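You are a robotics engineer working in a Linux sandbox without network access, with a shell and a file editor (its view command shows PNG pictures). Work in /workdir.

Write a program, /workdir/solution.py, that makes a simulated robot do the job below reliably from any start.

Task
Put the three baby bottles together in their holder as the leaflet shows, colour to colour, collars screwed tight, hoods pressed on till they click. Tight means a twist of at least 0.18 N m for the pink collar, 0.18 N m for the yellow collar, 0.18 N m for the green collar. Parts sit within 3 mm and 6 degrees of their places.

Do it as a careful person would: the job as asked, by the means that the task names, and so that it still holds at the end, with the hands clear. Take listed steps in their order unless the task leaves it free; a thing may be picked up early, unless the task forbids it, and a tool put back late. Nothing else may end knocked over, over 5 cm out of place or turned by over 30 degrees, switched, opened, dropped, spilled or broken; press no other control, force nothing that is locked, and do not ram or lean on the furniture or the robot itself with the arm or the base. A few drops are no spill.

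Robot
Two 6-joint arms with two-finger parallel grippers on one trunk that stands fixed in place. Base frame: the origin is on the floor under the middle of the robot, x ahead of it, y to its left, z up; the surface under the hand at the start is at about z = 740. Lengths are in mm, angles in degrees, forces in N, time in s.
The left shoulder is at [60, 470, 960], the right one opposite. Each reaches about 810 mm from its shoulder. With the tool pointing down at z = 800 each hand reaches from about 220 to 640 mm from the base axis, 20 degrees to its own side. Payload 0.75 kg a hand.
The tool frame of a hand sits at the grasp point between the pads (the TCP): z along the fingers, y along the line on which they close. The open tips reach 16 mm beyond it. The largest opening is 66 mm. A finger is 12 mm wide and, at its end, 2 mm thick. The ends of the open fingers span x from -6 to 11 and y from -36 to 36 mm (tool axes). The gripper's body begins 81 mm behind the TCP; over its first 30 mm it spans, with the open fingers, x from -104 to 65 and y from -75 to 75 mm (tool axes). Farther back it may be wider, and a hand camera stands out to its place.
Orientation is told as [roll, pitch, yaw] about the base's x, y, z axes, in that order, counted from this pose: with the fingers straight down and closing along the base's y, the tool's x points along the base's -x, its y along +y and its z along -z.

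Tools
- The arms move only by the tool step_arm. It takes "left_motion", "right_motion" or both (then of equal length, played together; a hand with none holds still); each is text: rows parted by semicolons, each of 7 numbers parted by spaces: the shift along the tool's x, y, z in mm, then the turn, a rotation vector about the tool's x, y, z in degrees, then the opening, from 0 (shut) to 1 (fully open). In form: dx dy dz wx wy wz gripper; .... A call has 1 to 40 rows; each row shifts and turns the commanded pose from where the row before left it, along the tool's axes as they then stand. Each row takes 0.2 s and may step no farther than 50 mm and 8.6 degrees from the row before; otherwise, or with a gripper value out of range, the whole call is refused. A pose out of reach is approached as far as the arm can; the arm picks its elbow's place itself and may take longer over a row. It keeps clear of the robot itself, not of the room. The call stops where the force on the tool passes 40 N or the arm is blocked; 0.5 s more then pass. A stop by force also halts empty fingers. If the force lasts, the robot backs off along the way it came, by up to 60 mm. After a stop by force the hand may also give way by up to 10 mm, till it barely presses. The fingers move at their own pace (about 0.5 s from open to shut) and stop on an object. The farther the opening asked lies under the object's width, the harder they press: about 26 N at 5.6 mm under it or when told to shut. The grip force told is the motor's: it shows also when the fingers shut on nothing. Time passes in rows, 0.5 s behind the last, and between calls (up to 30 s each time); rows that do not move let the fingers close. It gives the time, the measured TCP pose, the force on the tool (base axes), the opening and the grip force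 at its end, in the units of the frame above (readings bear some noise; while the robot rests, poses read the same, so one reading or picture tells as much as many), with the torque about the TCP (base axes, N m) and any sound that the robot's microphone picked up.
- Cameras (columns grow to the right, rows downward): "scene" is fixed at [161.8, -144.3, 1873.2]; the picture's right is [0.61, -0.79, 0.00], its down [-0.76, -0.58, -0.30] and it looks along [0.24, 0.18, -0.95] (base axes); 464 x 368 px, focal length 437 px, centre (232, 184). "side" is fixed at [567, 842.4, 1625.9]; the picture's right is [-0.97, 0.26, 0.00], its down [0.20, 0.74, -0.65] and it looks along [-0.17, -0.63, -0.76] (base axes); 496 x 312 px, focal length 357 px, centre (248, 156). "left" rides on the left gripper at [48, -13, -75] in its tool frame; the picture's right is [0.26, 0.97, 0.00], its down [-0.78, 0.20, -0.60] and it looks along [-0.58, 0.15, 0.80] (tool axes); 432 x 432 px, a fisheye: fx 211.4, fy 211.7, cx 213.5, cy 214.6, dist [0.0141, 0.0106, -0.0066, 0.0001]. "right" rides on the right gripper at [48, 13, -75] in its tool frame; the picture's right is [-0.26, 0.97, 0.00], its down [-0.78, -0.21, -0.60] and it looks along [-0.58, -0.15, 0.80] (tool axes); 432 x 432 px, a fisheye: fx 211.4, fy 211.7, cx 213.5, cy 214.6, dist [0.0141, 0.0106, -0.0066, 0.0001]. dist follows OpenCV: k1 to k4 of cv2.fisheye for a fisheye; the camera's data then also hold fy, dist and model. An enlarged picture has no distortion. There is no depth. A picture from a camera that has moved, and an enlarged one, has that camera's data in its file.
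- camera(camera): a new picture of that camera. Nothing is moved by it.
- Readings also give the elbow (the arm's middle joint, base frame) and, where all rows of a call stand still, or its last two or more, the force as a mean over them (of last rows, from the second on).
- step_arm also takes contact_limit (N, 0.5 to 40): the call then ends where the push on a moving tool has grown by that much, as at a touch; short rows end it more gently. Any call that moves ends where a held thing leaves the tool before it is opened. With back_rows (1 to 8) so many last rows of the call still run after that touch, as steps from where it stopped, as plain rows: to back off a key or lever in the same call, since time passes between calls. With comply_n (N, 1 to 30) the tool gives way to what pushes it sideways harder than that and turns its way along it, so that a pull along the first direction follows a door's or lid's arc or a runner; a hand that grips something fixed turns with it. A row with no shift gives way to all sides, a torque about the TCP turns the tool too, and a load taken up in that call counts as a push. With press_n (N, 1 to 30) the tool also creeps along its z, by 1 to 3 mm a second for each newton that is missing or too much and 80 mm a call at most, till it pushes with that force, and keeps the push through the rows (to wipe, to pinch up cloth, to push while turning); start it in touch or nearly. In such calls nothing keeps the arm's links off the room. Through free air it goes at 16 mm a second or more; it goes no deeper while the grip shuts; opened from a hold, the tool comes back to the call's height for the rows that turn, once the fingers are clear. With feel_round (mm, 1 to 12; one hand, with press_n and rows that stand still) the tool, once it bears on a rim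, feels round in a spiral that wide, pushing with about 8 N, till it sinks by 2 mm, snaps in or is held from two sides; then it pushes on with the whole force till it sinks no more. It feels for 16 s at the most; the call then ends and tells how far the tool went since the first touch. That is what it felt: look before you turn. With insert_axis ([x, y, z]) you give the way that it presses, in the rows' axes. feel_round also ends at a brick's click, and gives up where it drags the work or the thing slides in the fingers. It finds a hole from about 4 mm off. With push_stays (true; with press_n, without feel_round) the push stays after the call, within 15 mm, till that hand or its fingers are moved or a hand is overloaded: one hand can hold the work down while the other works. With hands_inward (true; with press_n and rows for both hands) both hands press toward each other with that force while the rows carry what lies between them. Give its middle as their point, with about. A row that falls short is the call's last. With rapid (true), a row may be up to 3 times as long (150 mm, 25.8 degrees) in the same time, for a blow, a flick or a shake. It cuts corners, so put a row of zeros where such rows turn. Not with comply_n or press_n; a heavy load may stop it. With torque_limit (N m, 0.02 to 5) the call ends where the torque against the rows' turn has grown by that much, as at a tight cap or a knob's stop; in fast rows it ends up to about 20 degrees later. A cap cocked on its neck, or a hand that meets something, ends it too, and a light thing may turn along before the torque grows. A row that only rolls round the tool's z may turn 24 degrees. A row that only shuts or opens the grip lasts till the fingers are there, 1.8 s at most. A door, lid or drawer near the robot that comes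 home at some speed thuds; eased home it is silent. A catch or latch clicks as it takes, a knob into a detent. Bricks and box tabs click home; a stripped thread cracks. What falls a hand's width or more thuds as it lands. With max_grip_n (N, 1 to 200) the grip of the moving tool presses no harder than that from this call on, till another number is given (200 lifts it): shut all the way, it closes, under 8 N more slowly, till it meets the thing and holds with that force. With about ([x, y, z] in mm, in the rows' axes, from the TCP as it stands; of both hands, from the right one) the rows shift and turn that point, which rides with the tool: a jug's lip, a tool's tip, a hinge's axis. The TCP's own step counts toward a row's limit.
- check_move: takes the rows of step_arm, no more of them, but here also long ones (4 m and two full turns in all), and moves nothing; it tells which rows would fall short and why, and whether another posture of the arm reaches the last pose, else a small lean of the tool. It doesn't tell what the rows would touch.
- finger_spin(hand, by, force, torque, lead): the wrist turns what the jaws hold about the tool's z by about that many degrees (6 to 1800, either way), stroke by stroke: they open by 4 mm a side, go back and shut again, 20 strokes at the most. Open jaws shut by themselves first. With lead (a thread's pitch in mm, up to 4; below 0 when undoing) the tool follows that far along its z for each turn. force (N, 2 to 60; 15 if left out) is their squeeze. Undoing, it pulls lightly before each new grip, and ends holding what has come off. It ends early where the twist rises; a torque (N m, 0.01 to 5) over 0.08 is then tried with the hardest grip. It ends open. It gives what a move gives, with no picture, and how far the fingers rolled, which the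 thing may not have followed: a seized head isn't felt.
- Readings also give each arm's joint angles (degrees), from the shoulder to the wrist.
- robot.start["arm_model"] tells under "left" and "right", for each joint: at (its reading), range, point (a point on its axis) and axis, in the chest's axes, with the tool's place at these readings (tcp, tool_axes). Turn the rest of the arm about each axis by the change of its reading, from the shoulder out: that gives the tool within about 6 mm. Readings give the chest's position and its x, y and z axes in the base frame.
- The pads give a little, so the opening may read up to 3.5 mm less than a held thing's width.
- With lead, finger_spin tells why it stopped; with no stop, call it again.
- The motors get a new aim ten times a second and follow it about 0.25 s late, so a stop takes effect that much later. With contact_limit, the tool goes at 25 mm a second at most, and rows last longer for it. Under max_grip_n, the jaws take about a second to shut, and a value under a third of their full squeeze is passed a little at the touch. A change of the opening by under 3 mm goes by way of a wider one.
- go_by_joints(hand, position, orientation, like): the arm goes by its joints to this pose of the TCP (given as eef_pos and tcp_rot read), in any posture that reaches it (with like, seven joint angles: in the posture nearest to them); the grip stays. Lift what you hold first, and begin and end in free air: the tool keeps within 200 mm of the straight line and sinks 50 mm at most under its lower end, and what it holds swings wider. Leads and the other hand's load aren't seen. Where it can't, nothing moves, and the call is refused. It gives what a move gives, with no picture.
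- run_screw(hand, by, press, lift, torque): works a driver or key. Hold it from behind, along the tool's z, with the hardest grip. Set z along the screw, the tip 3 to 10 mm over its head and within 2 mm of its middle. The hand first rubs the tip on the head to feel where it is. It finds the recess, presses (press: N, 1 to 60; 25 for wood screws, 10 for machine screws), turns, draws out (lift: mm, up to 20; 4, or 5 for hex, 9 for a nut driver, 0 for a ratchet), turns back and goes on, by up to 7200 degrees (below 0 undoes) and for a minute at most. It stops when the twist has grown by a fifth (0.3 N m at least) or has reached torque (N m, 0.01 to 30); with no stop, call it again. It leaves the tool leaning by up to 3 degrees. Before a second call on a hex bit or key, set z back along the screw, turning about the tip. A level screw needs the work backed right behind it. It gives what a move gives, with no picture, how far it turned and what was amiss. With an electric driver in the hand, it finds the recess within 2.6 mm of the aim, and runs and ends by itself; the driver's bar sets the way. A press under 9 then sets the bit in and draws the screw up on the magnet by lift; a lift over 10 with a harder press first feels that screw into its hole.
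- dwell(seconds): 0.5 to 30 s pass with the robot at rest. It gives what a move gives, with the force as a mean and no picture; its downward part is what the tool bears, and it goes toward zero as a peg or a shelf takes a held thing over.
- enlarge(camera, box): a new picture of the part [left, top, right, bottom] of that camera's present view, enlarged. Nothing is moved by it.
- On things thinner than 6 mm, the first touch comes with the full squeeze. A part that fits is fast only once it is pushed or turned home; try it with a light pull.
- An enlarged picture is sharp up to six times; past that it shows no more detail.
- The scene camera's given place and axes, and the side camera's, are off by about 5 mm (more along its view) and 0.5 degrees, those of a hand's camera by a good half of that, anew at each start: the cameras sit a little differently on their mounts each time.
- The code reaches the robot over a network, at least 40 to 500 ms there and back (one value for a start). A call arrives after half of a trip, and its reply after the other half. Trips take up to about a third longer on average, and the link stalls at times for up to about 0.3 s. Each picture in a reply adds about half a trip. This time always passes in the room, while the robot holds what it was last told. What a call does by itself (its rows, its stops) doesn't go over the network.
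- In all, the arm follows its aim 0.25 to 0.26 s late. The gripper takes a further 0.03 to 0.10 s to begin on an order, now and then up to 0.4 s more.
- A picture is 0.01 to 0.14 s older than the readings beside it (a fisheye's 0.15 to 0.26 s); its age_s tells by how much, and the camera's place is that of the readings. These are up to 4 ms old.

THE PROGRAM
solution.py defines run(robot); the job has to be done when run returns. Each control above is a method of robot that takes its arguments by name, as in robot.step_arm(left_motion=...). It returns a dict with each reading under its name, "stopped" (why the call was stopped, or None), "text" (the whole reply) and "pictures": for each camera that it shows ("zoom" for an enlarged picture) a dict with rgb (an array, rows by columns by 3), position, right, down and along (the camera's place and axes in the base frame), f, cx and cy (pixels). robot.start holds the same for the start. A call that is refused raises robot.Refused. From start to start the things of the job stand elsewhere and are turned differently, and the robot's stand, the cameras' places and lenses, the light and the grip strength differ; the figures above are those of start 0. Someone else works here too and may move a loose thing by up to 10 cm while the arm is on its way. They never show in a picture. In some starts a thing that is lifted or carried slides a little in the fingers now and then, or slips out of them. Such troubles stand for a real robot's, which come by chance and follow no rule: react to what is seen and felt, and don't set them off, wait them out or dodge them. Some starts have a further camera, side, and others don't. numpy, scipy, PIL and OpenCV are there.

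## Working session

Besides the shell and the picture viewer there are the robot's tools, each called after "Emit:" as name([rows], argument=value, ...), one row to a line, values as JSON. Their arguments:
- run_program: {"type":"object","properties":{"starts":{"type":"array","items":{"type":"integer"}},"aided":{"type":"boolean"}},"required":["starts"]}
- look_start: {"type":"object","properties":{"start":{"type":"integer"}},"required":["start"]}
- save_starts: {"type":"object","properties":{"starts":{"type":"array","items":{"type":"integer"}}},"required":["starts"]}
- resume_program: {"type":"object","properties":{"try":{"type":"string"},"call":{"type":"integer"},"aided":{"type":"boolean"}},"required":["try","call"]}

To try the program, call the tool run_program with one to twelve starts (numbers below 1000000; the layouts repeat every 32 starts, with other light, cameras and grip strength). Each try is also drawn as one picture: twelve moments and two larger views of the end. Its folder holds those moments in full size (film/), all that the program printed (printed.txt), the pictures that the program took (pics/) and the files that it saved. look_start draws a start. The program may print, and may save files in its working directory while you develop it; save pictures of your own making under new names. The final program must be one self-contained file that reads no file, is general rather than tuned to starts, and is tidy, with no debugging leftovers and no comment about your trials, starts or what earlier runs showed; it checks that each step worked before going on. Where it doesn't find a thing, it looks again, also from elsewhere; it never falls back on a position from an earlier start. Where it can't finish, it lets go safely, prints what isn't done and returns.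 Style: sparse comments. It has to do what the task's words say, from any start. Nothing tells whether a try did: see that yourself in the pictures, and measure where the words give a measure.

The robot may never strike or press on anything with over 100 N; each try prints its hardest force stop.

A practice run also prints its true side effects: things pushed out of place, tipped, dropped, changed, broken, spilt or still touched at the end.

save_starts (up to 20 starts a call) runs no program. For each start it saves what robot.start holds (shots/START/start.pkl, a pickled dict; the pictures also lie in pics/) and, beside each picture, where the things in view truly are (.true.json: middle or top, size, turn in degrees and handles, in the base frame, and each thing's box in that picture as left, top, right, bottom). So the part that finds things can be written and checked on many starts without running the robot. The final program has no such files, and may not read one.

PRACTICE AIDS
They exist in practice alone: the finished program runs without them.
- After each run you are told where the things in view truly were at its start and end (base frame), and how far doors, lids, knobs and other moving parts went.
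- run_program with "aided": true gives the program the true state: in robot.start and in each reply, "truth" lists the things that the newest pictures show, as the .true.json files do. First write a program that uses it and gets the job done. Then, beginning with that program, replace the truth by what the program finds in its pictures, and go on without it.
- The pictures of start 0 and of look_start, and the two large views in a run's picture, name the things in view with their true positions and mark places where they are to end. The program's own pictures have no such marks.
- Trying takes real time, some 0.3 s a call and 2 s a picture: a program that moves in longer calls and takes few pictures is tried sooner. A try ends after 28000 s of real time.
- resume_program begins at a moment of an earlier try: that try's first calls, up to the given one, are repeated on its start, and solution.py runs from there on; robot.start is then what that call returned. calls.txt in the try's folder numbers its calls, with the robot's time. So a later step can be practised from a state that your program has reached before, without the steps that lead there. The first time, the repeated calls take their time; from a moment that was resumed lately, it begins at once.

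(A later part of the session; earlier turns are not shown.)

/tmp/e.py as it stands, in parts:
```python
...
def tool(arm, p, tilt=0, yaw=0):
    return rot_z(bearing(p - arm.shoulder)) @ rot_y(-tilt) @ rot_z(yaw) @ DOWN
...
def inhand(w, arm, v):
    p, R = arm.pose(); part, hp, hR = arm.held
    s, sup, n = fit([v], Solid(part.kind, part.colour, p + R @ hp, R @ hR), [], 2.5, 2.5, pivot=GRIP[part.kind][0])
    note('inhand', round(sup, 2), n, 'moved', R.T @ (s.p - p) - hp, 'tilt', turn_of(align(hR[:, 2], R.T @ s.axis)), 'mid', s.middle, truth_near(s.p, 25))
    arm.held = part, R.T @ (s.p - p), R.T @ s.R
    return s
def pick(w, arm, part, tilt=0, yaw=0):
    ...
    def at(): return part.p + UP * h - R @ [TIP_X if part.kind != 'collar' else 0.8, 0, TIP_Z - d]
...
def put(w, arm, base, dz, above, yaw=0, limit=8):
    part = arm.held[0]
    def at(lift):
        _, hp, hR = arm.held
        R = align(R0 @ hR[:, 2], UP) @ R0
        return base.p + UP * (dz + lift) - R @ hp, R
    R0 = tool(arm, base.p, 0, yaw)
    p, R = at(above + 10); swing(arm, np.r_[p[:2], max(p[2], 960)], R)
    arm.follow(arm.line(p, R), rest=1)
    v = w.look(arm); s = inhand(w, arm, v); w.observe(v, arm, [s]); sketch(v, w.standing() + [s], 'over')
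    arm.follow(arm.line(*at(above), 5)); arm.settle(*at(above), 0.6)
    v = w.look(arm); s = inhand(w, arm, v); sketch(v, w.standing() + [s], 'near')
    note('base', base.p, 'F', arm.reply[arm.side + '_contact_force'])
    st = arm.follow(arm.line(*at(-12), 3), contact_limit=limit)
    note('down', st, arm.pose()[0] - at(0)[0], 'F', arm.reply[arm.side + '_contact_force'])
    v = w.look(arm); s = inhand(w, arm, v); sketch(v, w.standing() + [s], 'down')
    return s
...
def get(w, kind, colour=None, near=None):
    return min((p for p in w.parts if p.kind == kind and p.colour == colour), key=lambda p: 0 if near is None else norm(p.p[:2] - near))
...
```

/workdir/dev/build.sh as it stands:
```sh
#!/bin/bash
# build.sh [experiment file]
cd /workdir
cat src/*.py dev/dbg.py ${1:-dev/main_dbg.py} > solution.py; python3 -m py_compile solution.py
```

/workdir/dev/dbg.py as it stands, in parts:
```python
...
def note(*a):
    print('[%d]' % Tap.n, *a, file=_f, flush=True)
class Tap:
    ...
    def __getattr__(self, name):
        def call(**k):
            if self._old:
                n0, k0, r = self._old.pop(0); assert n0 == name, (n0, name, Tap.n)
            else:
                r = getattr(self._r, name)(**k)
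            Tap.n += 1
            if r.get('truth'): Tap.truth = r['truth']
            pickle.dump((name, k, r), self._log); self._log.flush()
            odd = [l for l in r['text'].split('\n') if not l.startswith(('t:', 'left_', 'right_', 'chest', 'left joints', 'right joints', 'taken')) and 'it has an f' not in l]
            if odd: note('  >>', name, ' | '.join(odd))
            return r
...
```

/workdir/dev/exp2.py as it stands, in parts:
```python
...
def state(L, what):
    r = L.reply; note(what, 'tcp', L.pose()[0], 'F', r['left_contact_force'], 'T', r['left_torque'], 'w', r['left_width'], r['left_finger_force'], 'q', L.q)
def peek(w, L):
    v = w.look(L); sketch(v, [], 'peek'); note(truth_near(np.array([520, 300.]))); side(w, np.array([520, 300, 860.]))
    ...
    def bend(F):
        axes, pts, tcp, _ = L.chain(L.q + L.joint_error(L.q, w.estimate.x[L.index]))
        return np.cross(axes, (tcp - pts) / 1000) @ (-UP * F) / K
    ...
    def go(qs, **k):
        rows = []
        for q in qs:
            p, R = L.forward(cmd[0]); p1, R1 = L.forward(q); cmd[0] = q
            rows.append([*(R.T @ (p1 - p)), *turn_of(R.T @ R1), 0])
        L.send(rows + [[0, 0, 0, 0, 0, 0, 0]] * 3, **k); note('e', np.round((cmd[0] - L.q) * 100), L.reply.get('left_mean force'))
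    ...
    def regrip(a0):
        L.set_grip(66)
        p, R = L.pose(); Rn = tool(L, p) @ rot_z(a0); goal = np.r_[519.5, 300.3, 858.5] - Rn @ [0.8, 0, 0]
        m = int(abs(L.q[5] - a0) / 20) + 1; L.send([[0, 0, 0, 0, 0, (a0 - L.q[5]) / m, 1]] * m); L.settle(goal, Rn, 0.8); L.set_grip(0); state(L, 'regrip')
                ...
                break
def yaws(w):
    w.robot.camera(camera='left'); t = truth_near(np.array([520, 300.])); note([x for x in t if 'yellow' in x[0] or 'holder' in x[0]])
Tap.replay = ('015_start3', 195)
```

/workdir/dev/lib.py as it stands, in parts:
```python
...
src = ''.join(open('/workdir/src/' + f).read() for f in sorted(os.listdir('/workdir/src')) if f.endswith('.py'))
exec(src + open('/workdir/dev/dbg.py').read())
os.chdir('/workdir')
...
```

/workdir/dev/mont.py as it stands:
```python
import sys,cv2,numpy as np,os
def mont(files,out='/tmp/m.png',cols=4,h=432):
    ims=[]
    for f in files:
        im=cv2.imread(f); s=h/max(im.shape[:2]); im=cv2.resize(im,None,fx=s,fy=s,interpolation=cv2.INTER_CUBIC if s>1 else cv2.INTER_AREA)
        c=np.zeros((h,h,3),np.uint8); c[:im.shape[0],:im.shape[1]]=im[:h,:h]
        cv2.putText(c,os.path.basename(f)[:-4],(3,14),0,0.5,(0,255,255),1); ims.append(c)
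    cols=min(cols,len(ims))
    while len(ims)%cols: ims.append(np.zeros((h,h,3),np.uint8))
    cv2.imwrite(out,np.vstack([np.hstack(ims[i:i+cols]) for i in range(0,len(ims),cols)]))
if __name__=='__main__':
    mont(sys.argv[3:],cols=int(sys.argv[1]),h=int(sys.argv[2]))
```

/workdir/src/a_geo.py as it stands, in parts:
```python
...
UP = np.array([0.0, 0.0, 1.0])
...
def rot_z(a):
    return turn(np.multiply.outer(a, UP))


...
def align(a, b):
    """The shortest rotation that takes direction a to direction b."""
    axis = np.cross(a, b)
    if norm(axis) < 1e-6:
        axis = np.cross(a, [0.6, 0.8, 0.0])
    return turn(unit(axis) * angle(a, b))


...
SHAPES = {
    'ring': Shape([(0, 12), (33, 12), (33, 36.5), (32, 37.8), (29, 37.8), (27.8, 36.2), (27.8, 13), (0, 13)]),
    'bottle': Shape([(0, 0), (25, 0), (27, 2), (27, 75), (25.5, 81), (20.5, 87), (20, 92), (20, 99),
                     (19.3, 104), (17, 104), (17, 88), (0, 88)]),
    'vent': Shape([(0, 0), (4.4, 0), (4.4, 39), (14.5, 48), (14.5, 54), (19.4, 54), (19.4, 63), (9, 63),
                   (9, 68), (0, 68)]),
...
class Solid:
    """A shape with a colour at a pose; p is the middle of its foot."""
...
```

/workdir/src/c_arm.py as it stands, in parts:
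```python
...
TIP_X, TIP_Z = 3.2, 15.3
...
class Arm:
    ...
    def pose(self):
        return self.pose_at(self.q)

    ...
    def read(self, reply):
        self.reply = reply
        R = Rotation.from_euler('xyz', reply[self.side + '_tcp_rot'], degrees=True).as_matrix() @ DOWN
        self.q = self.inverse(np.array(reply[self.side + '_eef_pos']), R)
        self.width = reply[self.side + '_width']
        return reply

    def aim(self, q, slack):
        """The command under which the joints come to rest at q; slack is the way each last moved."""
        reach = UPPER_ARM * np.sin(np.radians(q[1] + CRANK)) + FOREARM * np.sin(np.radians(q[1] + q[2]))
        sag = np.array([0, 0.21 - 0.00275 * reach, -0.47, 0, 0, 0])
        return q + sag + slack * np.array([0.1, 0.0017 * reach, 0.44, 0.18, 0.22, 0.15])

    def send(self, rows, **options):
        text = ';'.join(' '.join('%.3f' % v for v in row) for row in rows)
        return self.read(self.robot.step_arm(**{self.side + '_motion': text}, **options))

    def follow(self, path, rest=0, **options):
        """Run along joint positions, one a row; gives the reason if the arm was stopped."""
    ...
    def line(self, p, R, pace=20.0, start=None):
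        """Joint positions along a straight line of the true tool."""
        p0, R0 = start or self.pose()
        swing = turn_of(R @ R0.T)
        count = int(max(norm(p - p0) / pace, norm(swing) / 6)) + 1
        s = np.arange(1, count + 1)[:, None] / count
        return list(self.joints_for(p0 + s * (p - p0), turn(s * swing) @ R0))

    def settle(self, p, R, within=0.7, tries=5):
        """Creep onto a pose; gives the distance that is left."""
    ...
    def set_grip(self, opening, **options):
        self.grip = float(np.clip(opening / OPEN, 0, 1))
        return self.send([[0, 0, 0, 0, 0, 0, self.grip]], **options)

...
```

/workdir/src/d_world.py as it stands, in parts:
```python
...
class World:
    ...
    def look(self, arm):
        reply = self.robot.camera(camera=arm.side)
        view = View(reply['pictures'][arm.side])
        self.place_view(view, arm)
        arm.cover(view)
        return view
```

```bash
cd /workdir/runs/016_start3 && awk -F'[][]' '$2>195' trace.txt | grep -v '>> step_arm stopped' | cut -c1-400 | sed "s/'bottle holder', //; s/yellow //g; s/\.0,/,/g; s/\.0\]/]/g; s/ q \[.*//"
```

```text
[202] settled 5 [-0.1 -0.7  1.5] [0.  0.2 0.4]
[203] regrip tcp [520.3 300.1 860.3] F [-4.6, 0.9, -0.3] T [-0.01, -0.1, -0.01] w 52.5 32.7
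[204] e [ 12. 141.  54. -27.  68.  22.] [5.15, -2.26, 18.58]
[205] e [  26.  139.   56.  -38.   43. 1242.] None
[205] F 15 limit 0.12 turned 5.6 tcp [519.2 299.5 859.2] F [2, 0.2, 4.5] T [0.03, 0.24, -0.04] w 52.2 31.7
[206] [([519, 300, 759], -90, 0), ('bottle', [520, 300, 804], 50, 0), ('collar', [520, 300, 857], -20, 0)]
[207] e [ -3. 127.  90.   3.  18.  56.] [2.38, -0.76, 14.1]
[208] e [ -7. 124.  91.   8.   5.  99.] [-3.35, 1.19, 12.05]
[208] F 15 limit 0.16 turned 17.0 tcp [518.9 300.  858.5] F [-4, 1.7, 12.1] T [-0.23, -0.21, 0.07] w 52.2 31.8
[209] [([519, 300, 759], -90, 0), ('bottle', [520, 300, 804], 33, 0), ('collar', [520, 300, 857], -36, 0)]
[210] e [ -5. -24.  -0.  15. -10.   9.] [-0.22, 0.27, 1.16]
[217] settled 5 [-1.3 -1.1 -0. ] [-0.3  0.2 -0. ]
[218] regrip tcp [518.  300.3 858.2] F [-1.8, -0.1, 1.2] T [-0.13, -0.27, -0.01] w 51.2 33.1
[219] e [  5. 172. 130.  -9.  13.   9.] [1.35, -0.08, 21.28]
[220] e [  10.  182.  127.  -16.   10. 1756.] None
[220] F 20 limit 0.12 turned 0.4 tcp [518.  300.  858.2] F [2.5, 0, 5.1] T [-0.01, 0.35, -0.04] w 51.2 33.0
[221] [([519, 300, 759], -90, 0), ('bottle', [519, 301, 804], 33, 0), ('collar', [519, 301, 857], -37, 0)]
[222] e [ -7. 184. 113.  12.  31.  -2.] [2.51, -0.98, 18.88]
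[223] e [  4. 177. 121.  18.   9.  86.] [-0.01, -0.44, 16.3]
[223] F 20 limit 0.16 turned 17.1 tcp [517.3 299.3 857.5] F [0.6, -0.4, 16.1] T [-0.14, -0.13, 0.09] w 51.2 33.0
[224] [([519, 300, 759], -90, 0), ('bottle', [518, 300, 804], 17, 0), ('collar', [518, 300, 857], -54, 0)]
[225] e [-11. -20.  -7.  16.  -6. -18.] [-2.86, 1.14, 1.6]
[230] settled 3 [-0.   0.5  0.4] [0.1 0.  0. ]
[231] regrip tcp [519.9 301.5 858.5] F [2.4, -0.2, 5.1] T [-0.01, 0.14, 0.01] w 52.7 32.7
[232] e [ -8. 200. 133.  26.  52.  31.] [6.49, -2.35, 22.11]
[233] e [   5.  199.  147.   11.   49. 1739.] None
[233] F 25 limit 0.12 turned 0.6 tcp [519.5 300.8 854.8] F [2.7, -0.6, 2.9] T [0.08, 0.34, -0.02] w 52.7 32.8
[234] [([519, 300, 759], -90, 0), ('bottle', [518, 300, 804], 15, 0), ('collar', [518, 300, 857], -55, 0)]
[235] e [-14. 224. 160.  25.  13. -14.] [2.05, -0.29, 19.92]
[236] e [  -6.  235.  150.   12.   26. 1488.] None
[236] F 25 limit 0.16 turned 3.1 tcp [519.5 300.9 854.3] F [2.4, -0.7, 4.9] T [0.09, 0.29, 0] w 52.7 33.1
[237] [([519, 300, 759], -90, 0), ('bottle', [518, 300, 804], 13, 0), ('collar', [518, 300, 857], -58, 0)]
[238] e [ -3. 224. 160.   5.  25.  15.] [6.05, -2.15, 22.36]
[239] e [-10. 236. 135.  36.  52. 132.] [1.42, -0.81, 21.16]
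[239] F 25 limit 0.20 turned 16.7 tcp [519.4 300.6 853.3] F [0.8, -2.3, 20.7] T [0, -0.14, 0.14] w 52.7 32.8
[240] [([519, 300, 759], -90, 0), ('bottle', [518, 300, 804], -3, 0), ('collar', [518, 300, 857], -75, 0)]
[241] e [ -6. -15.  -7.   8.  -3.  -0.] [0.19, 0.03, 2.68]
[248] settled 5 [ 0.4 -0.4 -0.9] [-0.1  0.1 -0.2]
[249] regrip tcp [521.5 299.8 857.8] F [-7.1, 3.1, -0.3] T [-0.1, -0.11, 0.01] w 52.5 33.3
[250] e [ -2. 238. 166.  -9.  47. -27.] [7.28, -2.38, 27.54]
[251] e [   3.  208.  135.    1.   58. 1684.] None
[251] F 30 limit 0.12 turned 1.2 tcp [518.2 300.8 848.2] F [3.3, -1.4, 6.3] T [0.1, 0.57, 0] w 50.0 32.1
[252] [([519, 300, 759], -90, 0), ('bottle', [518, 300, 804], 3, 0), ('collar', [517, 300, 857], -68, 0)]
[253] e [-13. 269. 197.  26.   1.  16.] [5.27, -1.66, 26.9]
[254] e [ -10.  277.  202.   19.   -7. 1753.] None
[254] F 30 limit 0.16 turned 0.5 tcp [518.5 301.  848. ] F [2.7, -1.4, 5.6] T [0.1, 0.45, -0.03] w 50.0 33.2
[255] [([519, 300, 759], -90, 0), ('bottle', [518, 300, 804], 3, 0), ('collar', [518, 300, 857], -69, 0)]
[256] e [ -4. 285. 176.  14.  26.  10.] [7.85, -2.55, 28.84]
[257] e [  -2.  296.  172.    8.   23. 1745.] None
[257] F 30 limit 0.20 turned 0.5 tcp [518.4 301.1 848. ] F [2.1, -1.5, 6.6] T [0.08, 0.47, -0.01] w 50.0 32.7
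[258] [([519, 300, 759], -90, 0), ('bottle', [518, 300, 804], 2, 0), ('collar', [518, 300, 857], -69, 0)]
[259] e [ -9. 270. 203.  20.   4. -26.] [4.55, -1.17, 26.73]
[260] e [ -13.  278.  207.   38.  -17. 1562.] None
[260] F 30 limit 0.24 turned 2.4 tcp [518.3 301.1 848.1] F [-3.5, 1.1, 3.1] T [-0.1, -0.07, -0.03] w 49.8 32.2
[261] [([519, 300, 759], -90, 0), ('bottle', [518, 300, 804], 0, 0), ('collar', [518, 300, 857], -71, 0)]
[262] e [  1. 281. 177.   8.  38.  18.] [7.83, -2.81, 28.62]
[263] e [   1.  293.  176.    6.   32. 1480.] None
[263] F 30 limit 0.28 turned 3.2 tcp [518.5 300.9 847.9] F [2.1, -0.8, 6.5] T [0.13, 0.41, -0.01] w 49.8 31.7
[264] [([519, 300, 759], -90, 0), ('bottle', [518, 300, 804], -3, 0), ('collar', [517, 300, 857], -74, 1)]
[265] e [ -7. 288. 164.  20.  41.  -4.] [6.78, -2.38, 31.35]
[266] e [  -6.  293.  178.   23.   24. 1545.] None
[266] F 30 limit 0.32 turned 2.5 tcp [518.4 300.8 847.9] F [2.7, -0.4, 7.2] T [0.2, 0.53, 0] w 49.8 31.4
[267] [([519, 300, 759], -90, 0), ('bottle', [518, 300, 804], -5, 1), ('collar', [517, 300, 858], -76, 1)]
[268] e [ -3. 279. 182.  14.  28.   3.] [4.57, -1.65, 28.51]
[269] e [ -5. 282. 175.  25.  43. 143.] [7.27, -3.37, 29.98]
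[269] F 30 limit 0.36 turned 16.6 tcp [518.4 300.7 846.8] F [6.7, -3.8, 28.9] T [0.22, 0.45, 0.21] w 49.8 32.4
[270] [([519, 300, 759], -90, 0), ('bottle', [518, 300, 804], -21, 1), ('collar', [517, 300, 857], -93, 1)]
[271] e [ -8.  -5. -15.  19.  -2. -17.] [-0.01, 0.08, 2.21]
```

```bash
cd /workdir && python3 - <<'E'
s=open('/workdir/dev/exp2.py').read()
b=s.index("def yaws")
s=s[:b]+'''    def regrip(a0, z):
        L.set_grip(66)
        p, R = L.pose(); Rn = tool(L, p) @ rot_z(a0); goal = np.r_[519., 300.3, z] - Rn @ [TIP_X, 0, TIP_Z]
        m = int(abs(L.q[5] - a0) / 20) + 1; L.send([[0, 0, 0, 0, 0, (a0 - L.q[5]) / m, 1]] * m); L.settle(goal, Rn, 0.8); L.set_grip(0); state(L, 'regrip')
    def ladder(F, limits, way=1):
        for limit in limits:
            q0 = L.q.copy(); cmd[0] = L.aim(L.q, L.slack) if not L.reply['stopped'] else L.q.copy()
            go([L.aim(q0, sl) + bend(f) for f in np.linspace(0, F, 5)]); base = cmd[0]
            go([base + e6 * a * way for a in 1.0 * np.arange(1, 13)], torque_limit=limit); state(L, 'F %d limit %.2f turned %.1f' % (F, limit, L.q[5] - q0[5])); st = L.reply['stopped']; yaws(w)
            if not st:
                go([L.aim(L.q, sl) + bend(f) for f in np.linspace(F, 0, 4)]); L.slack = sl.copy()
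                break
    regrip(-30, 845 + 19); peek(w, L)
    ladder(34, (0.1, 0.14, 0.18, 0.22, 0.26, 0.3), -1)
    regrip(-30, 845 + 19)
    ladder(34, (0.2, 0.2, 0.23, 0.26, 0.29, 0.32, 0.35, 0.4), 1); peek(w, L)
    L.set_grip(66); L.held = None; p, R = L.pose(); L.follow(L.line(p + UP * 90, R))
    col = get(w, 'collar', 'yellow'); col.put(Solid('collar', 'yellow', [519, 300.3, 845]), [2, 2, 2]); col.state = 'fitted'
    for k in ('bottle', 'vent', 'teat'):
        q = get(w, k, 'yellow' if k == 'bottle' else None, [520, 300]); q.put(q.at([519, 300.3, q.p[2]]), [2, 2, 1])
    pick(w, L, get(w, 'hood', 'yellow'), 8); s = put(w, L, col, 16, 50)
'''+s[b:]
s=s.replace("('015_start3', 195)","('016_start3', 271)")
open('/workdir/dev/exp2.py','w').write(s)
s=open('/workdir/dev/exp1.py').read()
s=s.replace("    R0 = tool(arm, base.p, 0, yaw)","    R0 = tool(arm, base.p, 8 * (part.kind == 'hood'), yaw)")
open('/workdir/dev/exp1.py','w').write(s)
E
tail -1 runs/016_start3/calls.txt; cat dev/exp1.py dev/exp2.py > /tmp/e.py; bash dev/build.sh /tmp/e.py
```

```text
271 457.4 s step_arm
```

Emit:
resume_program(try="016_start3", call=271, aided=true)

```text
start 3: the program crashed; ended at 457 s after 0 calls; force stops 0; side effects: feed bottle yellow is still touched; feed collar yellow is still touched; picture: runs/017_start3/film.png
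truly, at the start (base frame, mm): bottle holder middle [520.0, 300.0, 759.0], turned -90.0 degrees; pink-banded feeding bottle middle [440.0, 640.0, 792.0], turned 46.0 degrees; vent tube middle [341.0, 634.0, 774.0], turned -70.0 degrees; teat middle [494.0, -146.0, 759.0], turned 48.0 degrees; yellow-banded feeding bottle middle [467.0, 762.0, 792.0], turned -67.0 degrees; vent tube middle [675.0, 649.0, 774.0], turned -110.0 degrees; teat middle [299.0, 206.0, 759.0], turned 64.0 degrees; green-banded feeding bottle middle [407.0, 508.0, 792.0], turned -76.0 degrees; vent tube middle [408.0, 425.0, 774.0], turned 153.0 degrees; teat middle [479.0, -29.0, 759.0], turned 120.0 degrees; pink collar middle [592.0, -60.0, 752.0], turned 99.0 degrees; pink hood middle [500.0, 89.0, 764.0], turned 1.0 degrees; yellow collar middle [350.0, 303.0, 752.0], turned -15.0 degrees; yellow hood middle [405.0, -1.0, 764.0], turned -13.0 degrees; green collar middle [381.0, 215.0, 752.0], turned 51.0 degrees; green hood middle [632.0, 183.0, 764.0], turned 73.0 degrees
truly, at the end (base frame, mm): bottle holder middle [519.0, 300.0, 759.0], turned -90.0 degrees; pink-banded feeding bottle middle [440.0, 640.0, 792.0], turned 46.0 degrees; vent tube middle [341.0, 634.0, 774.0], turned -70.0 degrees; teat middle [494.0, -146.0, 759.0], turned 48.0 degrees; yellow-banded feeding bottle middle [518.0, 300.0, 804.0], turned -21.0 degrees; vent tube middle [675.0, 649.0, 774.0], turned -110.0 degrees; teat middle [517.0, 302.0, 884.0], turned -179.0 degrees; green-banded feeding bottle middle [407.0, 508.0, 792.0], turned -76.0 degrees; teat middle [479.0, -29.0, 759.0], turned 120.0 degrees; pink collar middle [592.0, -60.0, 752.0], turned 99.0 degrees; pink hood middle [500.0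, 89.0, 764.0], turned 1.0 degrees; yellow collar middle [517.0, 301.0, 858.0], turned -93.0 degrees; yellow hood middle [405.0, -1.0, 764.0], turned -13.0 degrees; green collar middle [381.0, 215.0, 752.0], turned 51.0 degrees; green hood middle [632.0, 183.0, 764.0], turned 73.0 degrees; leaflet middle [807.0, 285.0, 873.0], turned -97.0 degrees
Traceback (most recent call last):
  File "solution.py", line 820, in run
    note([(str(a), a.p - b.p) for a, b in zip(w.parts, true_solids(robot.start['truth']))])
                                                       ~~~~~~~~~~~^^^^^^^^^^^^^^^^^^^^^^
  File "solution.py", line 723, in true_solids
    kind = [k for k in SHAPES if k in n][0]
           ~~~~~~~~~~~~~~~~~~~~~~~~~~~~~^^^
IndexError: list index out of range
```

```bash
cd /workdir/runs/017_start3 && awk -F'[][]' '$2>271' trace.txt | grep -v '>> step_arm stopped' | cut -c1-300 | sed "s/'bottle holder', //; s/yellow //g; s/\.0,/,/g; s/\.0\]/]/g; s/ q \[.*//"; python3 ../../dev/mont.py 3 520 pics/*zoom.png v*.jpg
```

```text
[ WARN:0@0.007] global loadsave.cpp:275 findDecoder imread_('pics/*zoom.png'): can't open/read file: check file path/integrity
Traceback (most recent call last):
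  File "/workdir/runs/017_start3/../../dev/mont.py", line 12, in <module>
    mont(sys.argv[3:],cols=int(sys.argv[1]),h=int(sys.argv[2]))
    ~~~~^^^^^^^^^^^^^^^^^^^^^^^^^^^^^^^^^^^^^^^^^^^^^^^^^^^^^^^
  File "/workdir/runs/017_start3/../../dev/mont.py", line 5, in mont
    im=cv2.imread(f); s=h/max(im.shape[:2]); im=cv2.resize(im,None,fx=s,fy=s,interpolation=cv2.INTER_CUBIC if s>1 else cv2.INTER_AREA)
                              ^^^^^^^^
AttributeError: 'NoneType' object has no attribute 'shape'
```

View /tmp/m.png

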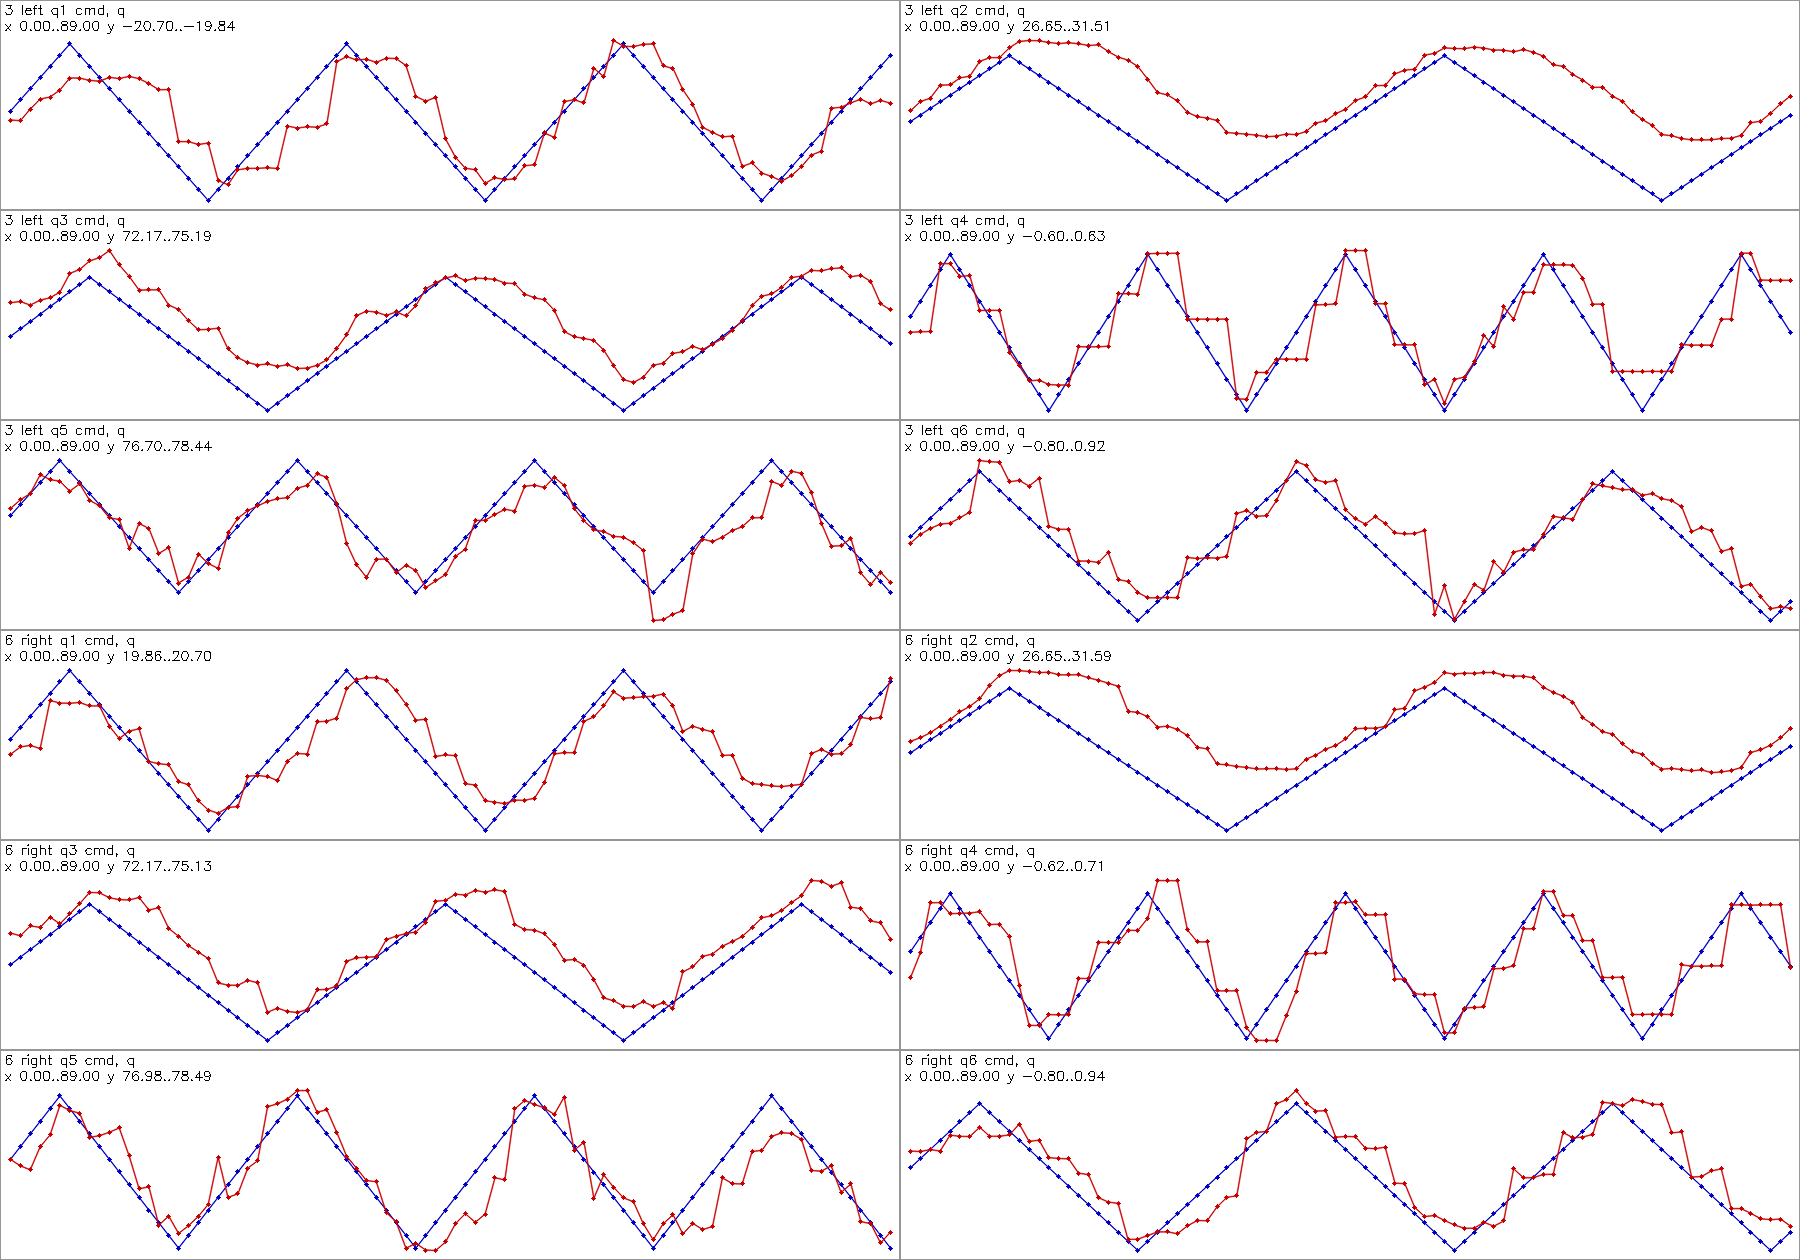

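```bash
cd /workdir && python3 - <<'E'
s=open('/workdir/dev/dbg.py').read()
s=s.replace("        kind = [k for k in SHAPES if k in n][0]\n","        kind = ([k for k in SHAPES if k in n] or [None])[0]\n        if kind is None or 'brush' in n or 'rack' in n: continue\n")
open('/workdir/dev/dbg.py','w').write(s)
E
cat dev/exp1.py dev/exp2.py > /tmp/e.py; bash dev/build.sh /tmp/e.py
```

```text
(no output)
```

Emit:
resume_program(try="016_start3", call=271, aided=true)

```text
start 3: the program ran to its end; ended at 541 s after 68 calls; force stops 1, the hardest at 40 N; side effects: feed hood yellow is still touched; picture: runs/018_start3/film.png
truly, at the start (base frame, mm): bottle holder middle [520.0, 300.0, 759.0], turned -90.0 degrees; pink-banded feeding bottle middle [440.0, 640.0, 792.0], turned 46.0 degrees; vent tube middle [341.0, 634.0, 774.0], turned -70.0 degrees; teat middle [494.0, -146.0, 759.0], turned 48.0 degrees; yellow-banded feeding bottle middle [467.0, 762.0, 792.0], turned -67.0 degrees; vent tube middle [675.0, 649.0, 774.0], turned -110.0 degrees; teat middle [299.0, 206.0, 759.0], turned 64.0 degrees; green-banded feeding bottle middle [407.0, 508.0, 792.0], turned -76.0 degrees; vent tube middle [408.0, 425.0, 774.0], turned 153.0 degrees; teat middle [479.0, -29.0, 759.0], turned 120.0 degrees; pink collar middle [592.0, -60.0, 752.0], turned 99.0 degrees; pink hood middle [500.0, 89.0, 764.0], turned 1.0 degrees; yellow collar middle [350.0, 303.0, 752.0], turned -15.0 degrees; yellow hood middle [405.0, -1.0, 764.0], turned -13.0 degrees; green collar middle [381.0, 215.0, 752.0], turned 51.0 degrees; green hood middle [632.0, 183.0, 764.0], turned 73.0 degrees
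truly, at the end (base frame, mm): bottle holder middle [519.0, 300.0, 759.0], turned -90.0 degrees; pink-banded feeding bottle middle [440.0, 640.0, 792.0], turned 46.0 degrees; vent tube middle [341.0, 634.0, 774.0], turned -70.0 degrees; teat middle [494.0, -146.0, 759.0], turned 48.0 degrees; yellow-banded feeding bottle middle [516.0, 302.0, 806.0], turned -26.0 degrees; vent tube middle [675.0, 649.0, 774.0], turned -110.0 degrees; teat middle [509.0, 305.0, 885.0], turned 178.0 degrees; green-banded feeding bottle middle [407.0, 508.0, 792.0], turned -76.0 degrees; vent tube middle [513.0, 303.0, 836.0], turned -126.0 degrees; teat middle [479.0, -29.0, 759.0], turned 120.0 degrees; pink collar middle [592.0, -60.0, 752.0], turned 99.0 degrees; pink hood middle [500.0, 89.0, 764.0], turned 1.0 degrees; yellow collar middle [512.0, 304.0, 859.0], turned -87.0 degrees; yellow hood middle [520.0, 300.0, 926.0], turned 23.0 degrees; green collar middle [381.0, 215.0, 752.0], turned 51.0 degrees; green hood middle [632.0, 183.0, 764.0], turned 73.0 degrees
```

```bash
cd /workdir/runs/018_start3 && awk -F'[][]' '$2>271' trace.txt | grep -v '>> step_arm stopped' | cut -c1-300 | sed "s/'bottle holder', //; s/yellow //g; s/\.0,/,/g; s/\.0\]/]/g; s/ q \[.*//"; python3 ../../dev/mont.py 3 520 pics/*zoom.png v*.jpg
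```

```text
[278] settled 5 [ 0.4 -0.3  0.6] [ 0.2 -0.1  0.2]
[279] regrip tcp [522.2 300.3 879.5] F [-0.1, 0.1, 4.5] T [0.01, 0.03, 0.04] w 44.4 32.8
[280] [([519, 300, 759], -90, 0), ('bottle', [519, 300, 804], -22, 0), ('teat', [519, 300, 883], -179, 0), ('collar', [519, 300, 857], -93, 0)]
[282] e [ -3. 298. 188.  26.  70.   6.] [9.02, -3.5, 31.91]
[283] e [    2.   314.   177.     5.    68. -1061.] None
[283] F 34 limit 0.10 turned -1.4 tcp [521.1 300.3 875.6] F [-0.6, 0.5, 4] T [0.02, 0.32, 0.03] w 44.2 32.0
[284] [([519, 300, 759], -90, 0), ('bottle', [518, 300, 804], -22, 0), ('collar', [518, 300, 857], -93, 0)]
[285] e [ -9. 325. 216.  18.  30. -47.] [7.8, -3.03, 32.34]
[286] e [   -1.   338.   214.    -1.    22. -1172.] None
[286] F 34 limit 0.14 turned -0.3 tcp [520.9 300.4 875.7] F [0.8, 1.4, 4.9] T [0.01, 0.32, 0.01] w 44.2 33.0
[287] [([519, 300, 759], -90, 0), ('bottle', [518, 300, 804], -21, 0), ('collar', [518, 300, 857], -93, 0)]
[288] e [-14. 321. 224.  17.  29. -22.] [9.16, -3.23, 35.56]
[289] e [   -4.   336.   217.    -2.    23. -1145.] None
[289] F 34 limit 0.18 turned -0.6 tcp [520.8 300.8 875.8] F [0.6, 0.3, 4.3] T [0.04, 0.31, 0.03] w 44.2 32.4
[290] [([519, 300, 759], -90, 0), ('bottle', [518, 300, 804], -21, 0), ('collar', [518, 300, 857], -92, 0)]
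[291] e [ -6. 319. 223.   8.  29. -21.] [4.82, -1.33, 31.88]
[292] e [ -14.  336.  217.    7.   16. -938.] None
[292] F 34 limit 0.22 turned -2.6 tcp [520.6 301.8 875.8] F [0.8, -1, 4.5] T [0.03, 0.33, 0.01] w 44.2 32.7
[293] [([519, 300, 759], -90, 0), ('bottle', [518, 301, 804], -19, 0), ('collar', [518, 301, 857], -89, 0)]
[294] e [ -5. 313. 230.   9.  28. -29.] [5.16, -2, 32.35]
[295] e [ -7. 317. 231.  -1.  14. -97.] [3.91, -0.87, 33.57]
[295] F 34 limit 0.26 turned -11.0 tcp [520.7 302.4 874.9] F [4.1, -0.5, 32.7] T [0.03, 0.07, -0.09] w 44.2 33.1
[296] [([519, 300, 759], -90, 0), ('bottle', [518, 301, 804], -17, 0), ('collar', [518, 301, 857], -78, 0)]
[297] e [ -6. -18.  -3.  10.  -5. -40.] [-2.45, 0.98, 3.44]
[304] settled 5 [1.1 0.7 2.6] [-0.1 -0.2  0.2]
[305] regrip tcp [522.5 301.9 881.5] F [8.4, -3.5, -0.6] T [-0.1, 0.02, 0.04] w 44.4 32.7
[306]   >> step_arm stops so far: 1, the hardest at 40 N | stopped in row 8 (left hand): the force on the tool passed its limit at 40 N (the readings are from after the stop); the commanded pose is now the measured one
[306] e [ -4. 331. 215.   4.  49.   2.] [8.84, -2.79, 37.71]
[307]   >> step_arm stops so far: 1, the hardest at 40 N
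[307] e [  6. 335. 208.  11.  61.  41.] [-1.32, 0.46, 0.46]
[307] F 34 limit 0.20 turned 11.6 tcp [522.5 300.8 880.8] F [-1.3, 0.6, 0.9] T [-0.09, -0.06, 0.04] w 44.4 32.9
[308] [([519, 300, 759], -90, 0), ('bottle', [518, 301, 804], -30, 0), ('collar', [518, 301, 857], -91, 0)]
[309]   >> step_arm stops so far: 1, the hardest at 40 N
[309] e [-35. 216. 115.   8.  41. -20.] [0.99, 0.1, -4.05]
[310] [([519, 300, 759], -90, 0), ('bottle', [526, 298, 830], -30, 4), ('teat', [530, 300, 909], 175, 4), ('vent tube', [527, 299, 860], -129, 4), ('collar', [529, 299, 884], -91, 4)]
[312]   >> step_arm stops so far: 1, the hardest at 40 N
[313]   >> step_arm stops so far: 1, the hardest at 40 N
[314]   >> step_arm stops so far: 1, the hardest at 40 N
[315]   >> step_arm stops so far: 1, the hardest at 40 N
[316]   >> step_arm stops so far: 1, the hardest at 40 N
[317] seen 0.21  t:0.92/68  t:0.82/90 pc:0.75/72 ph:0.97/108 yh:0.67/141 gh:0.90/21
[317] pick hood [404.7  -0.9 739.9] [([519, 300, 759], -90, 0), ('teat', [479, -29, 759], 120, 0), ('hood', [405, -1, 764], -13, 0)]
[318]   >> step_arm stops so far: 1, the hardest at 40 N
[319]   >> step_arm stops so far: 1, the hardest at 40 N
[320]   >> step_arm stops so far: 1, the hardest at 40 N
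[321]   >> step_arm stops so far: 1, the hardest at 40 N
[322]   >> step_arm stops so far: 1, the hardest at 40 N
[323]   >> step_arm stops so far: 1, the hardest at 40 N
[323] settled 5 [ 0.4 -0.  -1. ] [ 0.1  0.  -0.3]
[324]   >> step_arm stops so far: 1, the hardest at 40 N
[324] grip 50.8 33.2 moved [ 0.2  0.3 -0.5]
[325]   >> step_arm stops so far: 1, the hardest at 40 N
[326] inhand 0.67 137 moved [-0.2  0.1  1.1] tilt [ 0.1 -0.9 -0. ] mid [405.9  -1.  784.5] [([519, 300, 759], -90, 0), ('hood', [406, -1, 785], -13, 0)]
[327]   >> step_arm stops so far: 1, the hardest at 40 N
[328]   >> step_arm stops so far: 1, the hardest at 40 N
[329]   >> step_arm stops so far: 1, the hardest at 40 N
[330] inhand 0.65 137 moved [ 0.2 -0.  -0.3] tilt [ 0.5  0.9 -0.1] mid [519.6 300.9 947.4] [([519, 300, 759], -90, 0), ('bottle', [526, 299, 809], -28, 11), ('teat', [541, 298, 887], 177, 11), ('vent tube', [531, 299, 839], -126, 11), ('
[330] seen 0.19 pr:0.85/101 yr:0.94/70 gr:0.77/99 yb:1.00/65  v:0.90/60  t:0.88/40 ph:0.98/62 yc:0.10/86 gc:0.73/27
[331]   >> step_arm stops so far: 1, the hardest at 40 N
[332]   >> step_arm stops so far: 1, the hardest at 40 N
[333]   >> step_arm stops so far: 1, the hardest at 40 N
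[334]   >> step_arm stops so far: 1, the hardest at 40 N
[335]   >> step_arm stops so far: 1, the hardest at 40 N
[336]   >> step_arm stops so far: 1, the hardest at 40 N
[336] settled 5 [-0.4  1.1 -0.4] [0.3 0.2 0.4]
[337] inhand 0.75 137 moved [ 0.  0. -0.] tilt [-0.2 -0.1  0. ] mid [518.5 301.3 935.1] [([519, 300, 759], -90, 0), ('bottle', [526, 299, 809], -28, 11), ('teat', [541, 298, 887], 177, 11), ('vent tube', [531, 299, 839], -126, 11), ('col
[337] base [519.  300.3 845. ] F [-7.6, 4.2, -2.3]
[338]   >> step_arm stops so far: 1, the hardest at 40 N | stopped in row 7 (left hand): the force on the tool changed by as much as was asked; the commanded pose now lies on the row's line, as far along as the tool got
[338] stopped: stopped in row 7 (left hand): the force on the tool changed by as much as was asked; the commanded pose now lies on the row's line, as far along as the tool got [3.3, -0.2, 0.7]
[338] down stopped in row 7 (left hand): the force on the tool changed by as much as was asked; the commanded pose now lies on the row's line, as far along as the tool got [ 1.9 -0.4 39.9] F [3.3, -0.2, 0.7]
[339] inhand 0.65 141 moved [ 0.   1.  -0.2] tilt [-2.7 -3.1  0.3] mid [519.5 300.2 925.5] [([519, 300, 759], -90, 0), ('bottle', [517, 300, 804], -27, 1), ('teat', [517, 300, 884], 178, 1), ('vent tube', [517, 300, 834], -125, 1), ('col
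```

View /tmp/m.png

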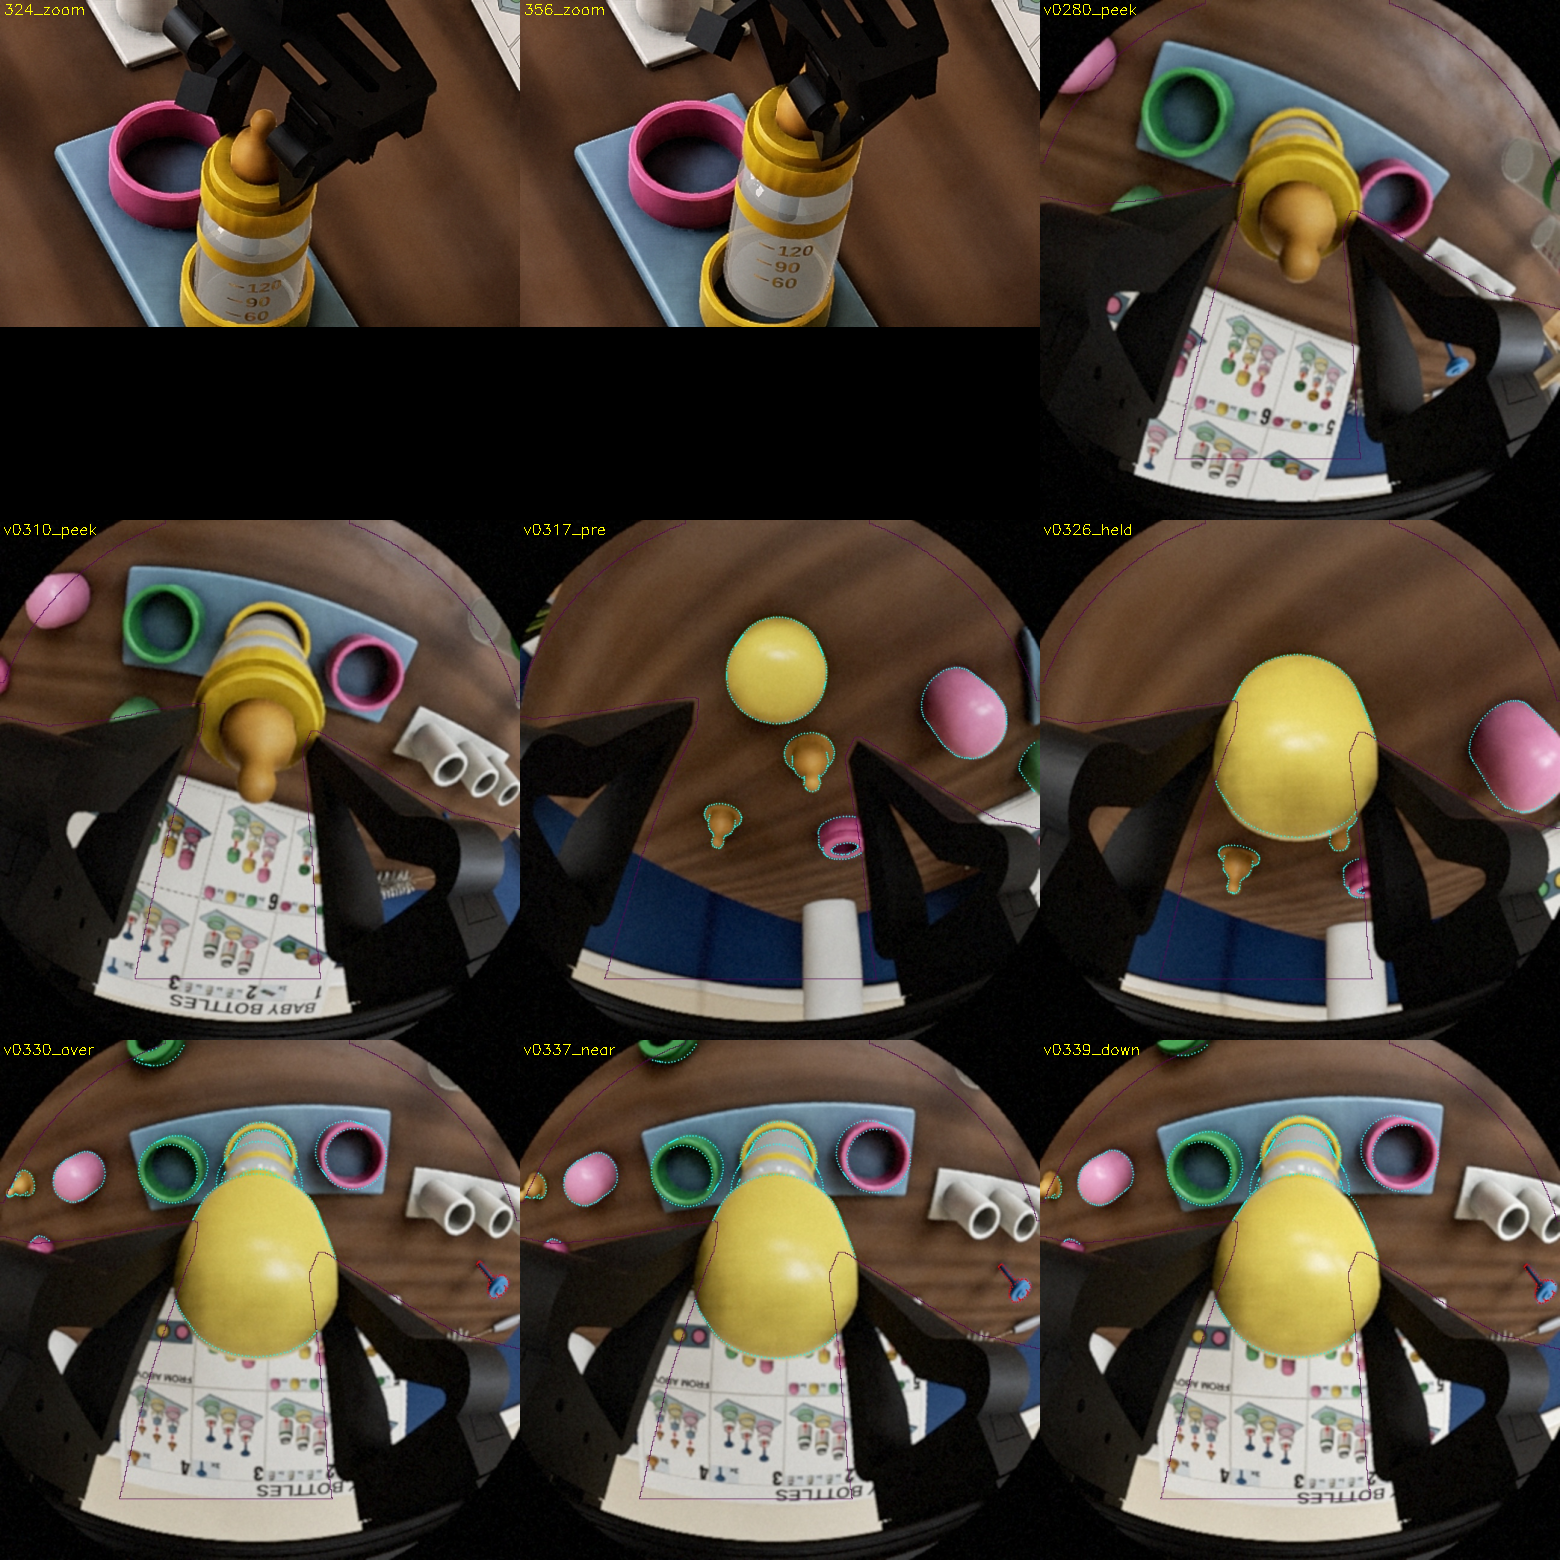

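```bash
cd /workdir && python3 - <<'E'
s=open('/workdir/dev/dbg.py').read()
s=s.replace("'taken'))","'taken', 'stops so far'))")
open('/workdir/dev/dbg.py','w').write(s)
s=open('/workdir/dev/exp2.py').read()
b=s.index("def yaws")
s=s[:b]+'''    p, R = L.pose(); L.follow(L.line(p + UP * 15, R, 4), rest=3); yaws(w)
    t = [t for t in Tap.truth if t['name'] == 'yellow collar' or 'yellow-b' in t['name']][-1]['centre']; note(t)
    def at(z):
        _, hp, hR = L.held; R1 = align(R @ hR[:, 2], UP) @ R
        return np.r_[t[0] + 0.5, t[1], z] - R1 @ hp, R1
    v = w.look(L); inhand(w, L, v)
    L.settle(*at(905)); L.follow(L.line(*at(880), 4)); L.settle(*at(876)); yaws(w)
    L.follow(L.line(*at(864), 2), rest=2); state(L, 'on'); yaws(w)
    for F in (4, 8, 12, 16, 20, 24, 28):
        if F == 4: cmd[0] = L.aim(L.q, L.slack)
        go([L.aim(L.q, sl) + bend(F)]); state(L, 'F %d' % F); yaws(w)
    go([L.aim(L.q, sl) + bend(f) for f in np.linspace(28, 0, 4)]); peek(w, L)
    note([(t['name'], t['foot_top_z']) for t in Tap.truth if 'yellow' in t['name']])
'''+s[b:]
s=s.replace("('016_start3', 271)","('018_start3', 339)")
open('/workdir/dev/exp2.py','w').write(s)
E
tail -1 runs/018_start3/calls.txt; cat dev/exp1.py dev/exp2.py > /tmp/e.py; bash dev/build.sh /tmp/e.py
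```

```text
339 541.3 s camera
```

Emit:
resume_program(try="018_start3", call=339, aided=true)

```text
start 3: the program ran to its end; ended at 568 s after 28 calls; force stops 1, the hardest at 40 N; side effects: feed hood yellow is still touched; picture: runs/019_start3/film.png
truly, at the start (base frame, mm): bottle holder middle [520.0, 300.0, 759.0], turned -90.0 degrees; pink-banded feeding bottle middle [440.0, 640.0, 792.0], turned 46.0 degrees; vent tube middle [341.0, 634.0, 774.0], turned -70.0 degrees; teat middle [494.0, -146.0, 759.0], turned 48.0 degrees; yellow-banded feeding bottle middle [467.0, 762.0, 792.0], turned -67.0 degrees; vent tube middle [675.0, 649.0, 774.0], turned -110.0 degrees; teat middle [299.0, 206.0, 759.0], turned 64.0 degrees; green-banded feeding bottle middle [407.0, 508.0, 792.0], turned -76.0 degrees; vent tube middle [408.0, 425.0, 774.0], turned 153.0 degrees; teat middle [479.0, -29.0, 759.0], turned 120.0 degrees; pink collar middle [592.0, -60.0, 752.0], turned 99.0 degrees; pink hood middle [500.0, 89.0, 764.0], turned 1.0 degrees; yellow collar middle [350.0, 303.0, 752.0], turned -15.0 degrees; yellow hood middle [405.0, -1.0, 764.0], turned -13.0 degrees; green collar middle [381.0, 215.0, 752.0], turned 51.0 degrees; green hood middle [632.0, 183.0, 764.0], turned 73.0 degrees
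truly, at the end (base frame, mm): bottle holder middle [519.0, 300.0, 759.0], turned -90.0 degrees; pink-banded feeding bottle middle [440.0, 640.0, 792.0], turned 46.0 degrees; vent tube middle [341.0, 634.0, 774.0], turned -70.0 degrees; teat middle [494.0, -146.0, 759.0], turned 48.0 degrees; yellow-banded feeding bottle middle [518.0, 301.0, 804.0], turned -26.0 degrees; vent tube middle [675.0, 649.0, 774.0], turned -110.0 degrees; teat middle [517.0, 301.0, 883.0], turned 177.0 degrees; green-banded feeding bottle middle [407.0, 508.0, 792.0], turned -76.0 degrees; vent tube middle [517.0, 301.0, 834.0], turned -126.0 degrees; teat middle [479.0, -29.0, 759.0], turned 120.0 degrees; pink collar middle [592.0, -60.0, 752.0], turned 99.0 degrees; pink hood middle [500.0, 89.0, 764.0], turned 1.0 degrees; yellow collar middle [518.0, 301.0, 858.0], turned -87.0 degrees; yellow hood middle [517.0, 301.0, 887.0], turned 24.0 degrees; green collar middle [381.0, 215.0, 752.0], turned 51.0 degrees; green hood middle [632.0, 183.0, 764.0], turned 73.0 degrees
```

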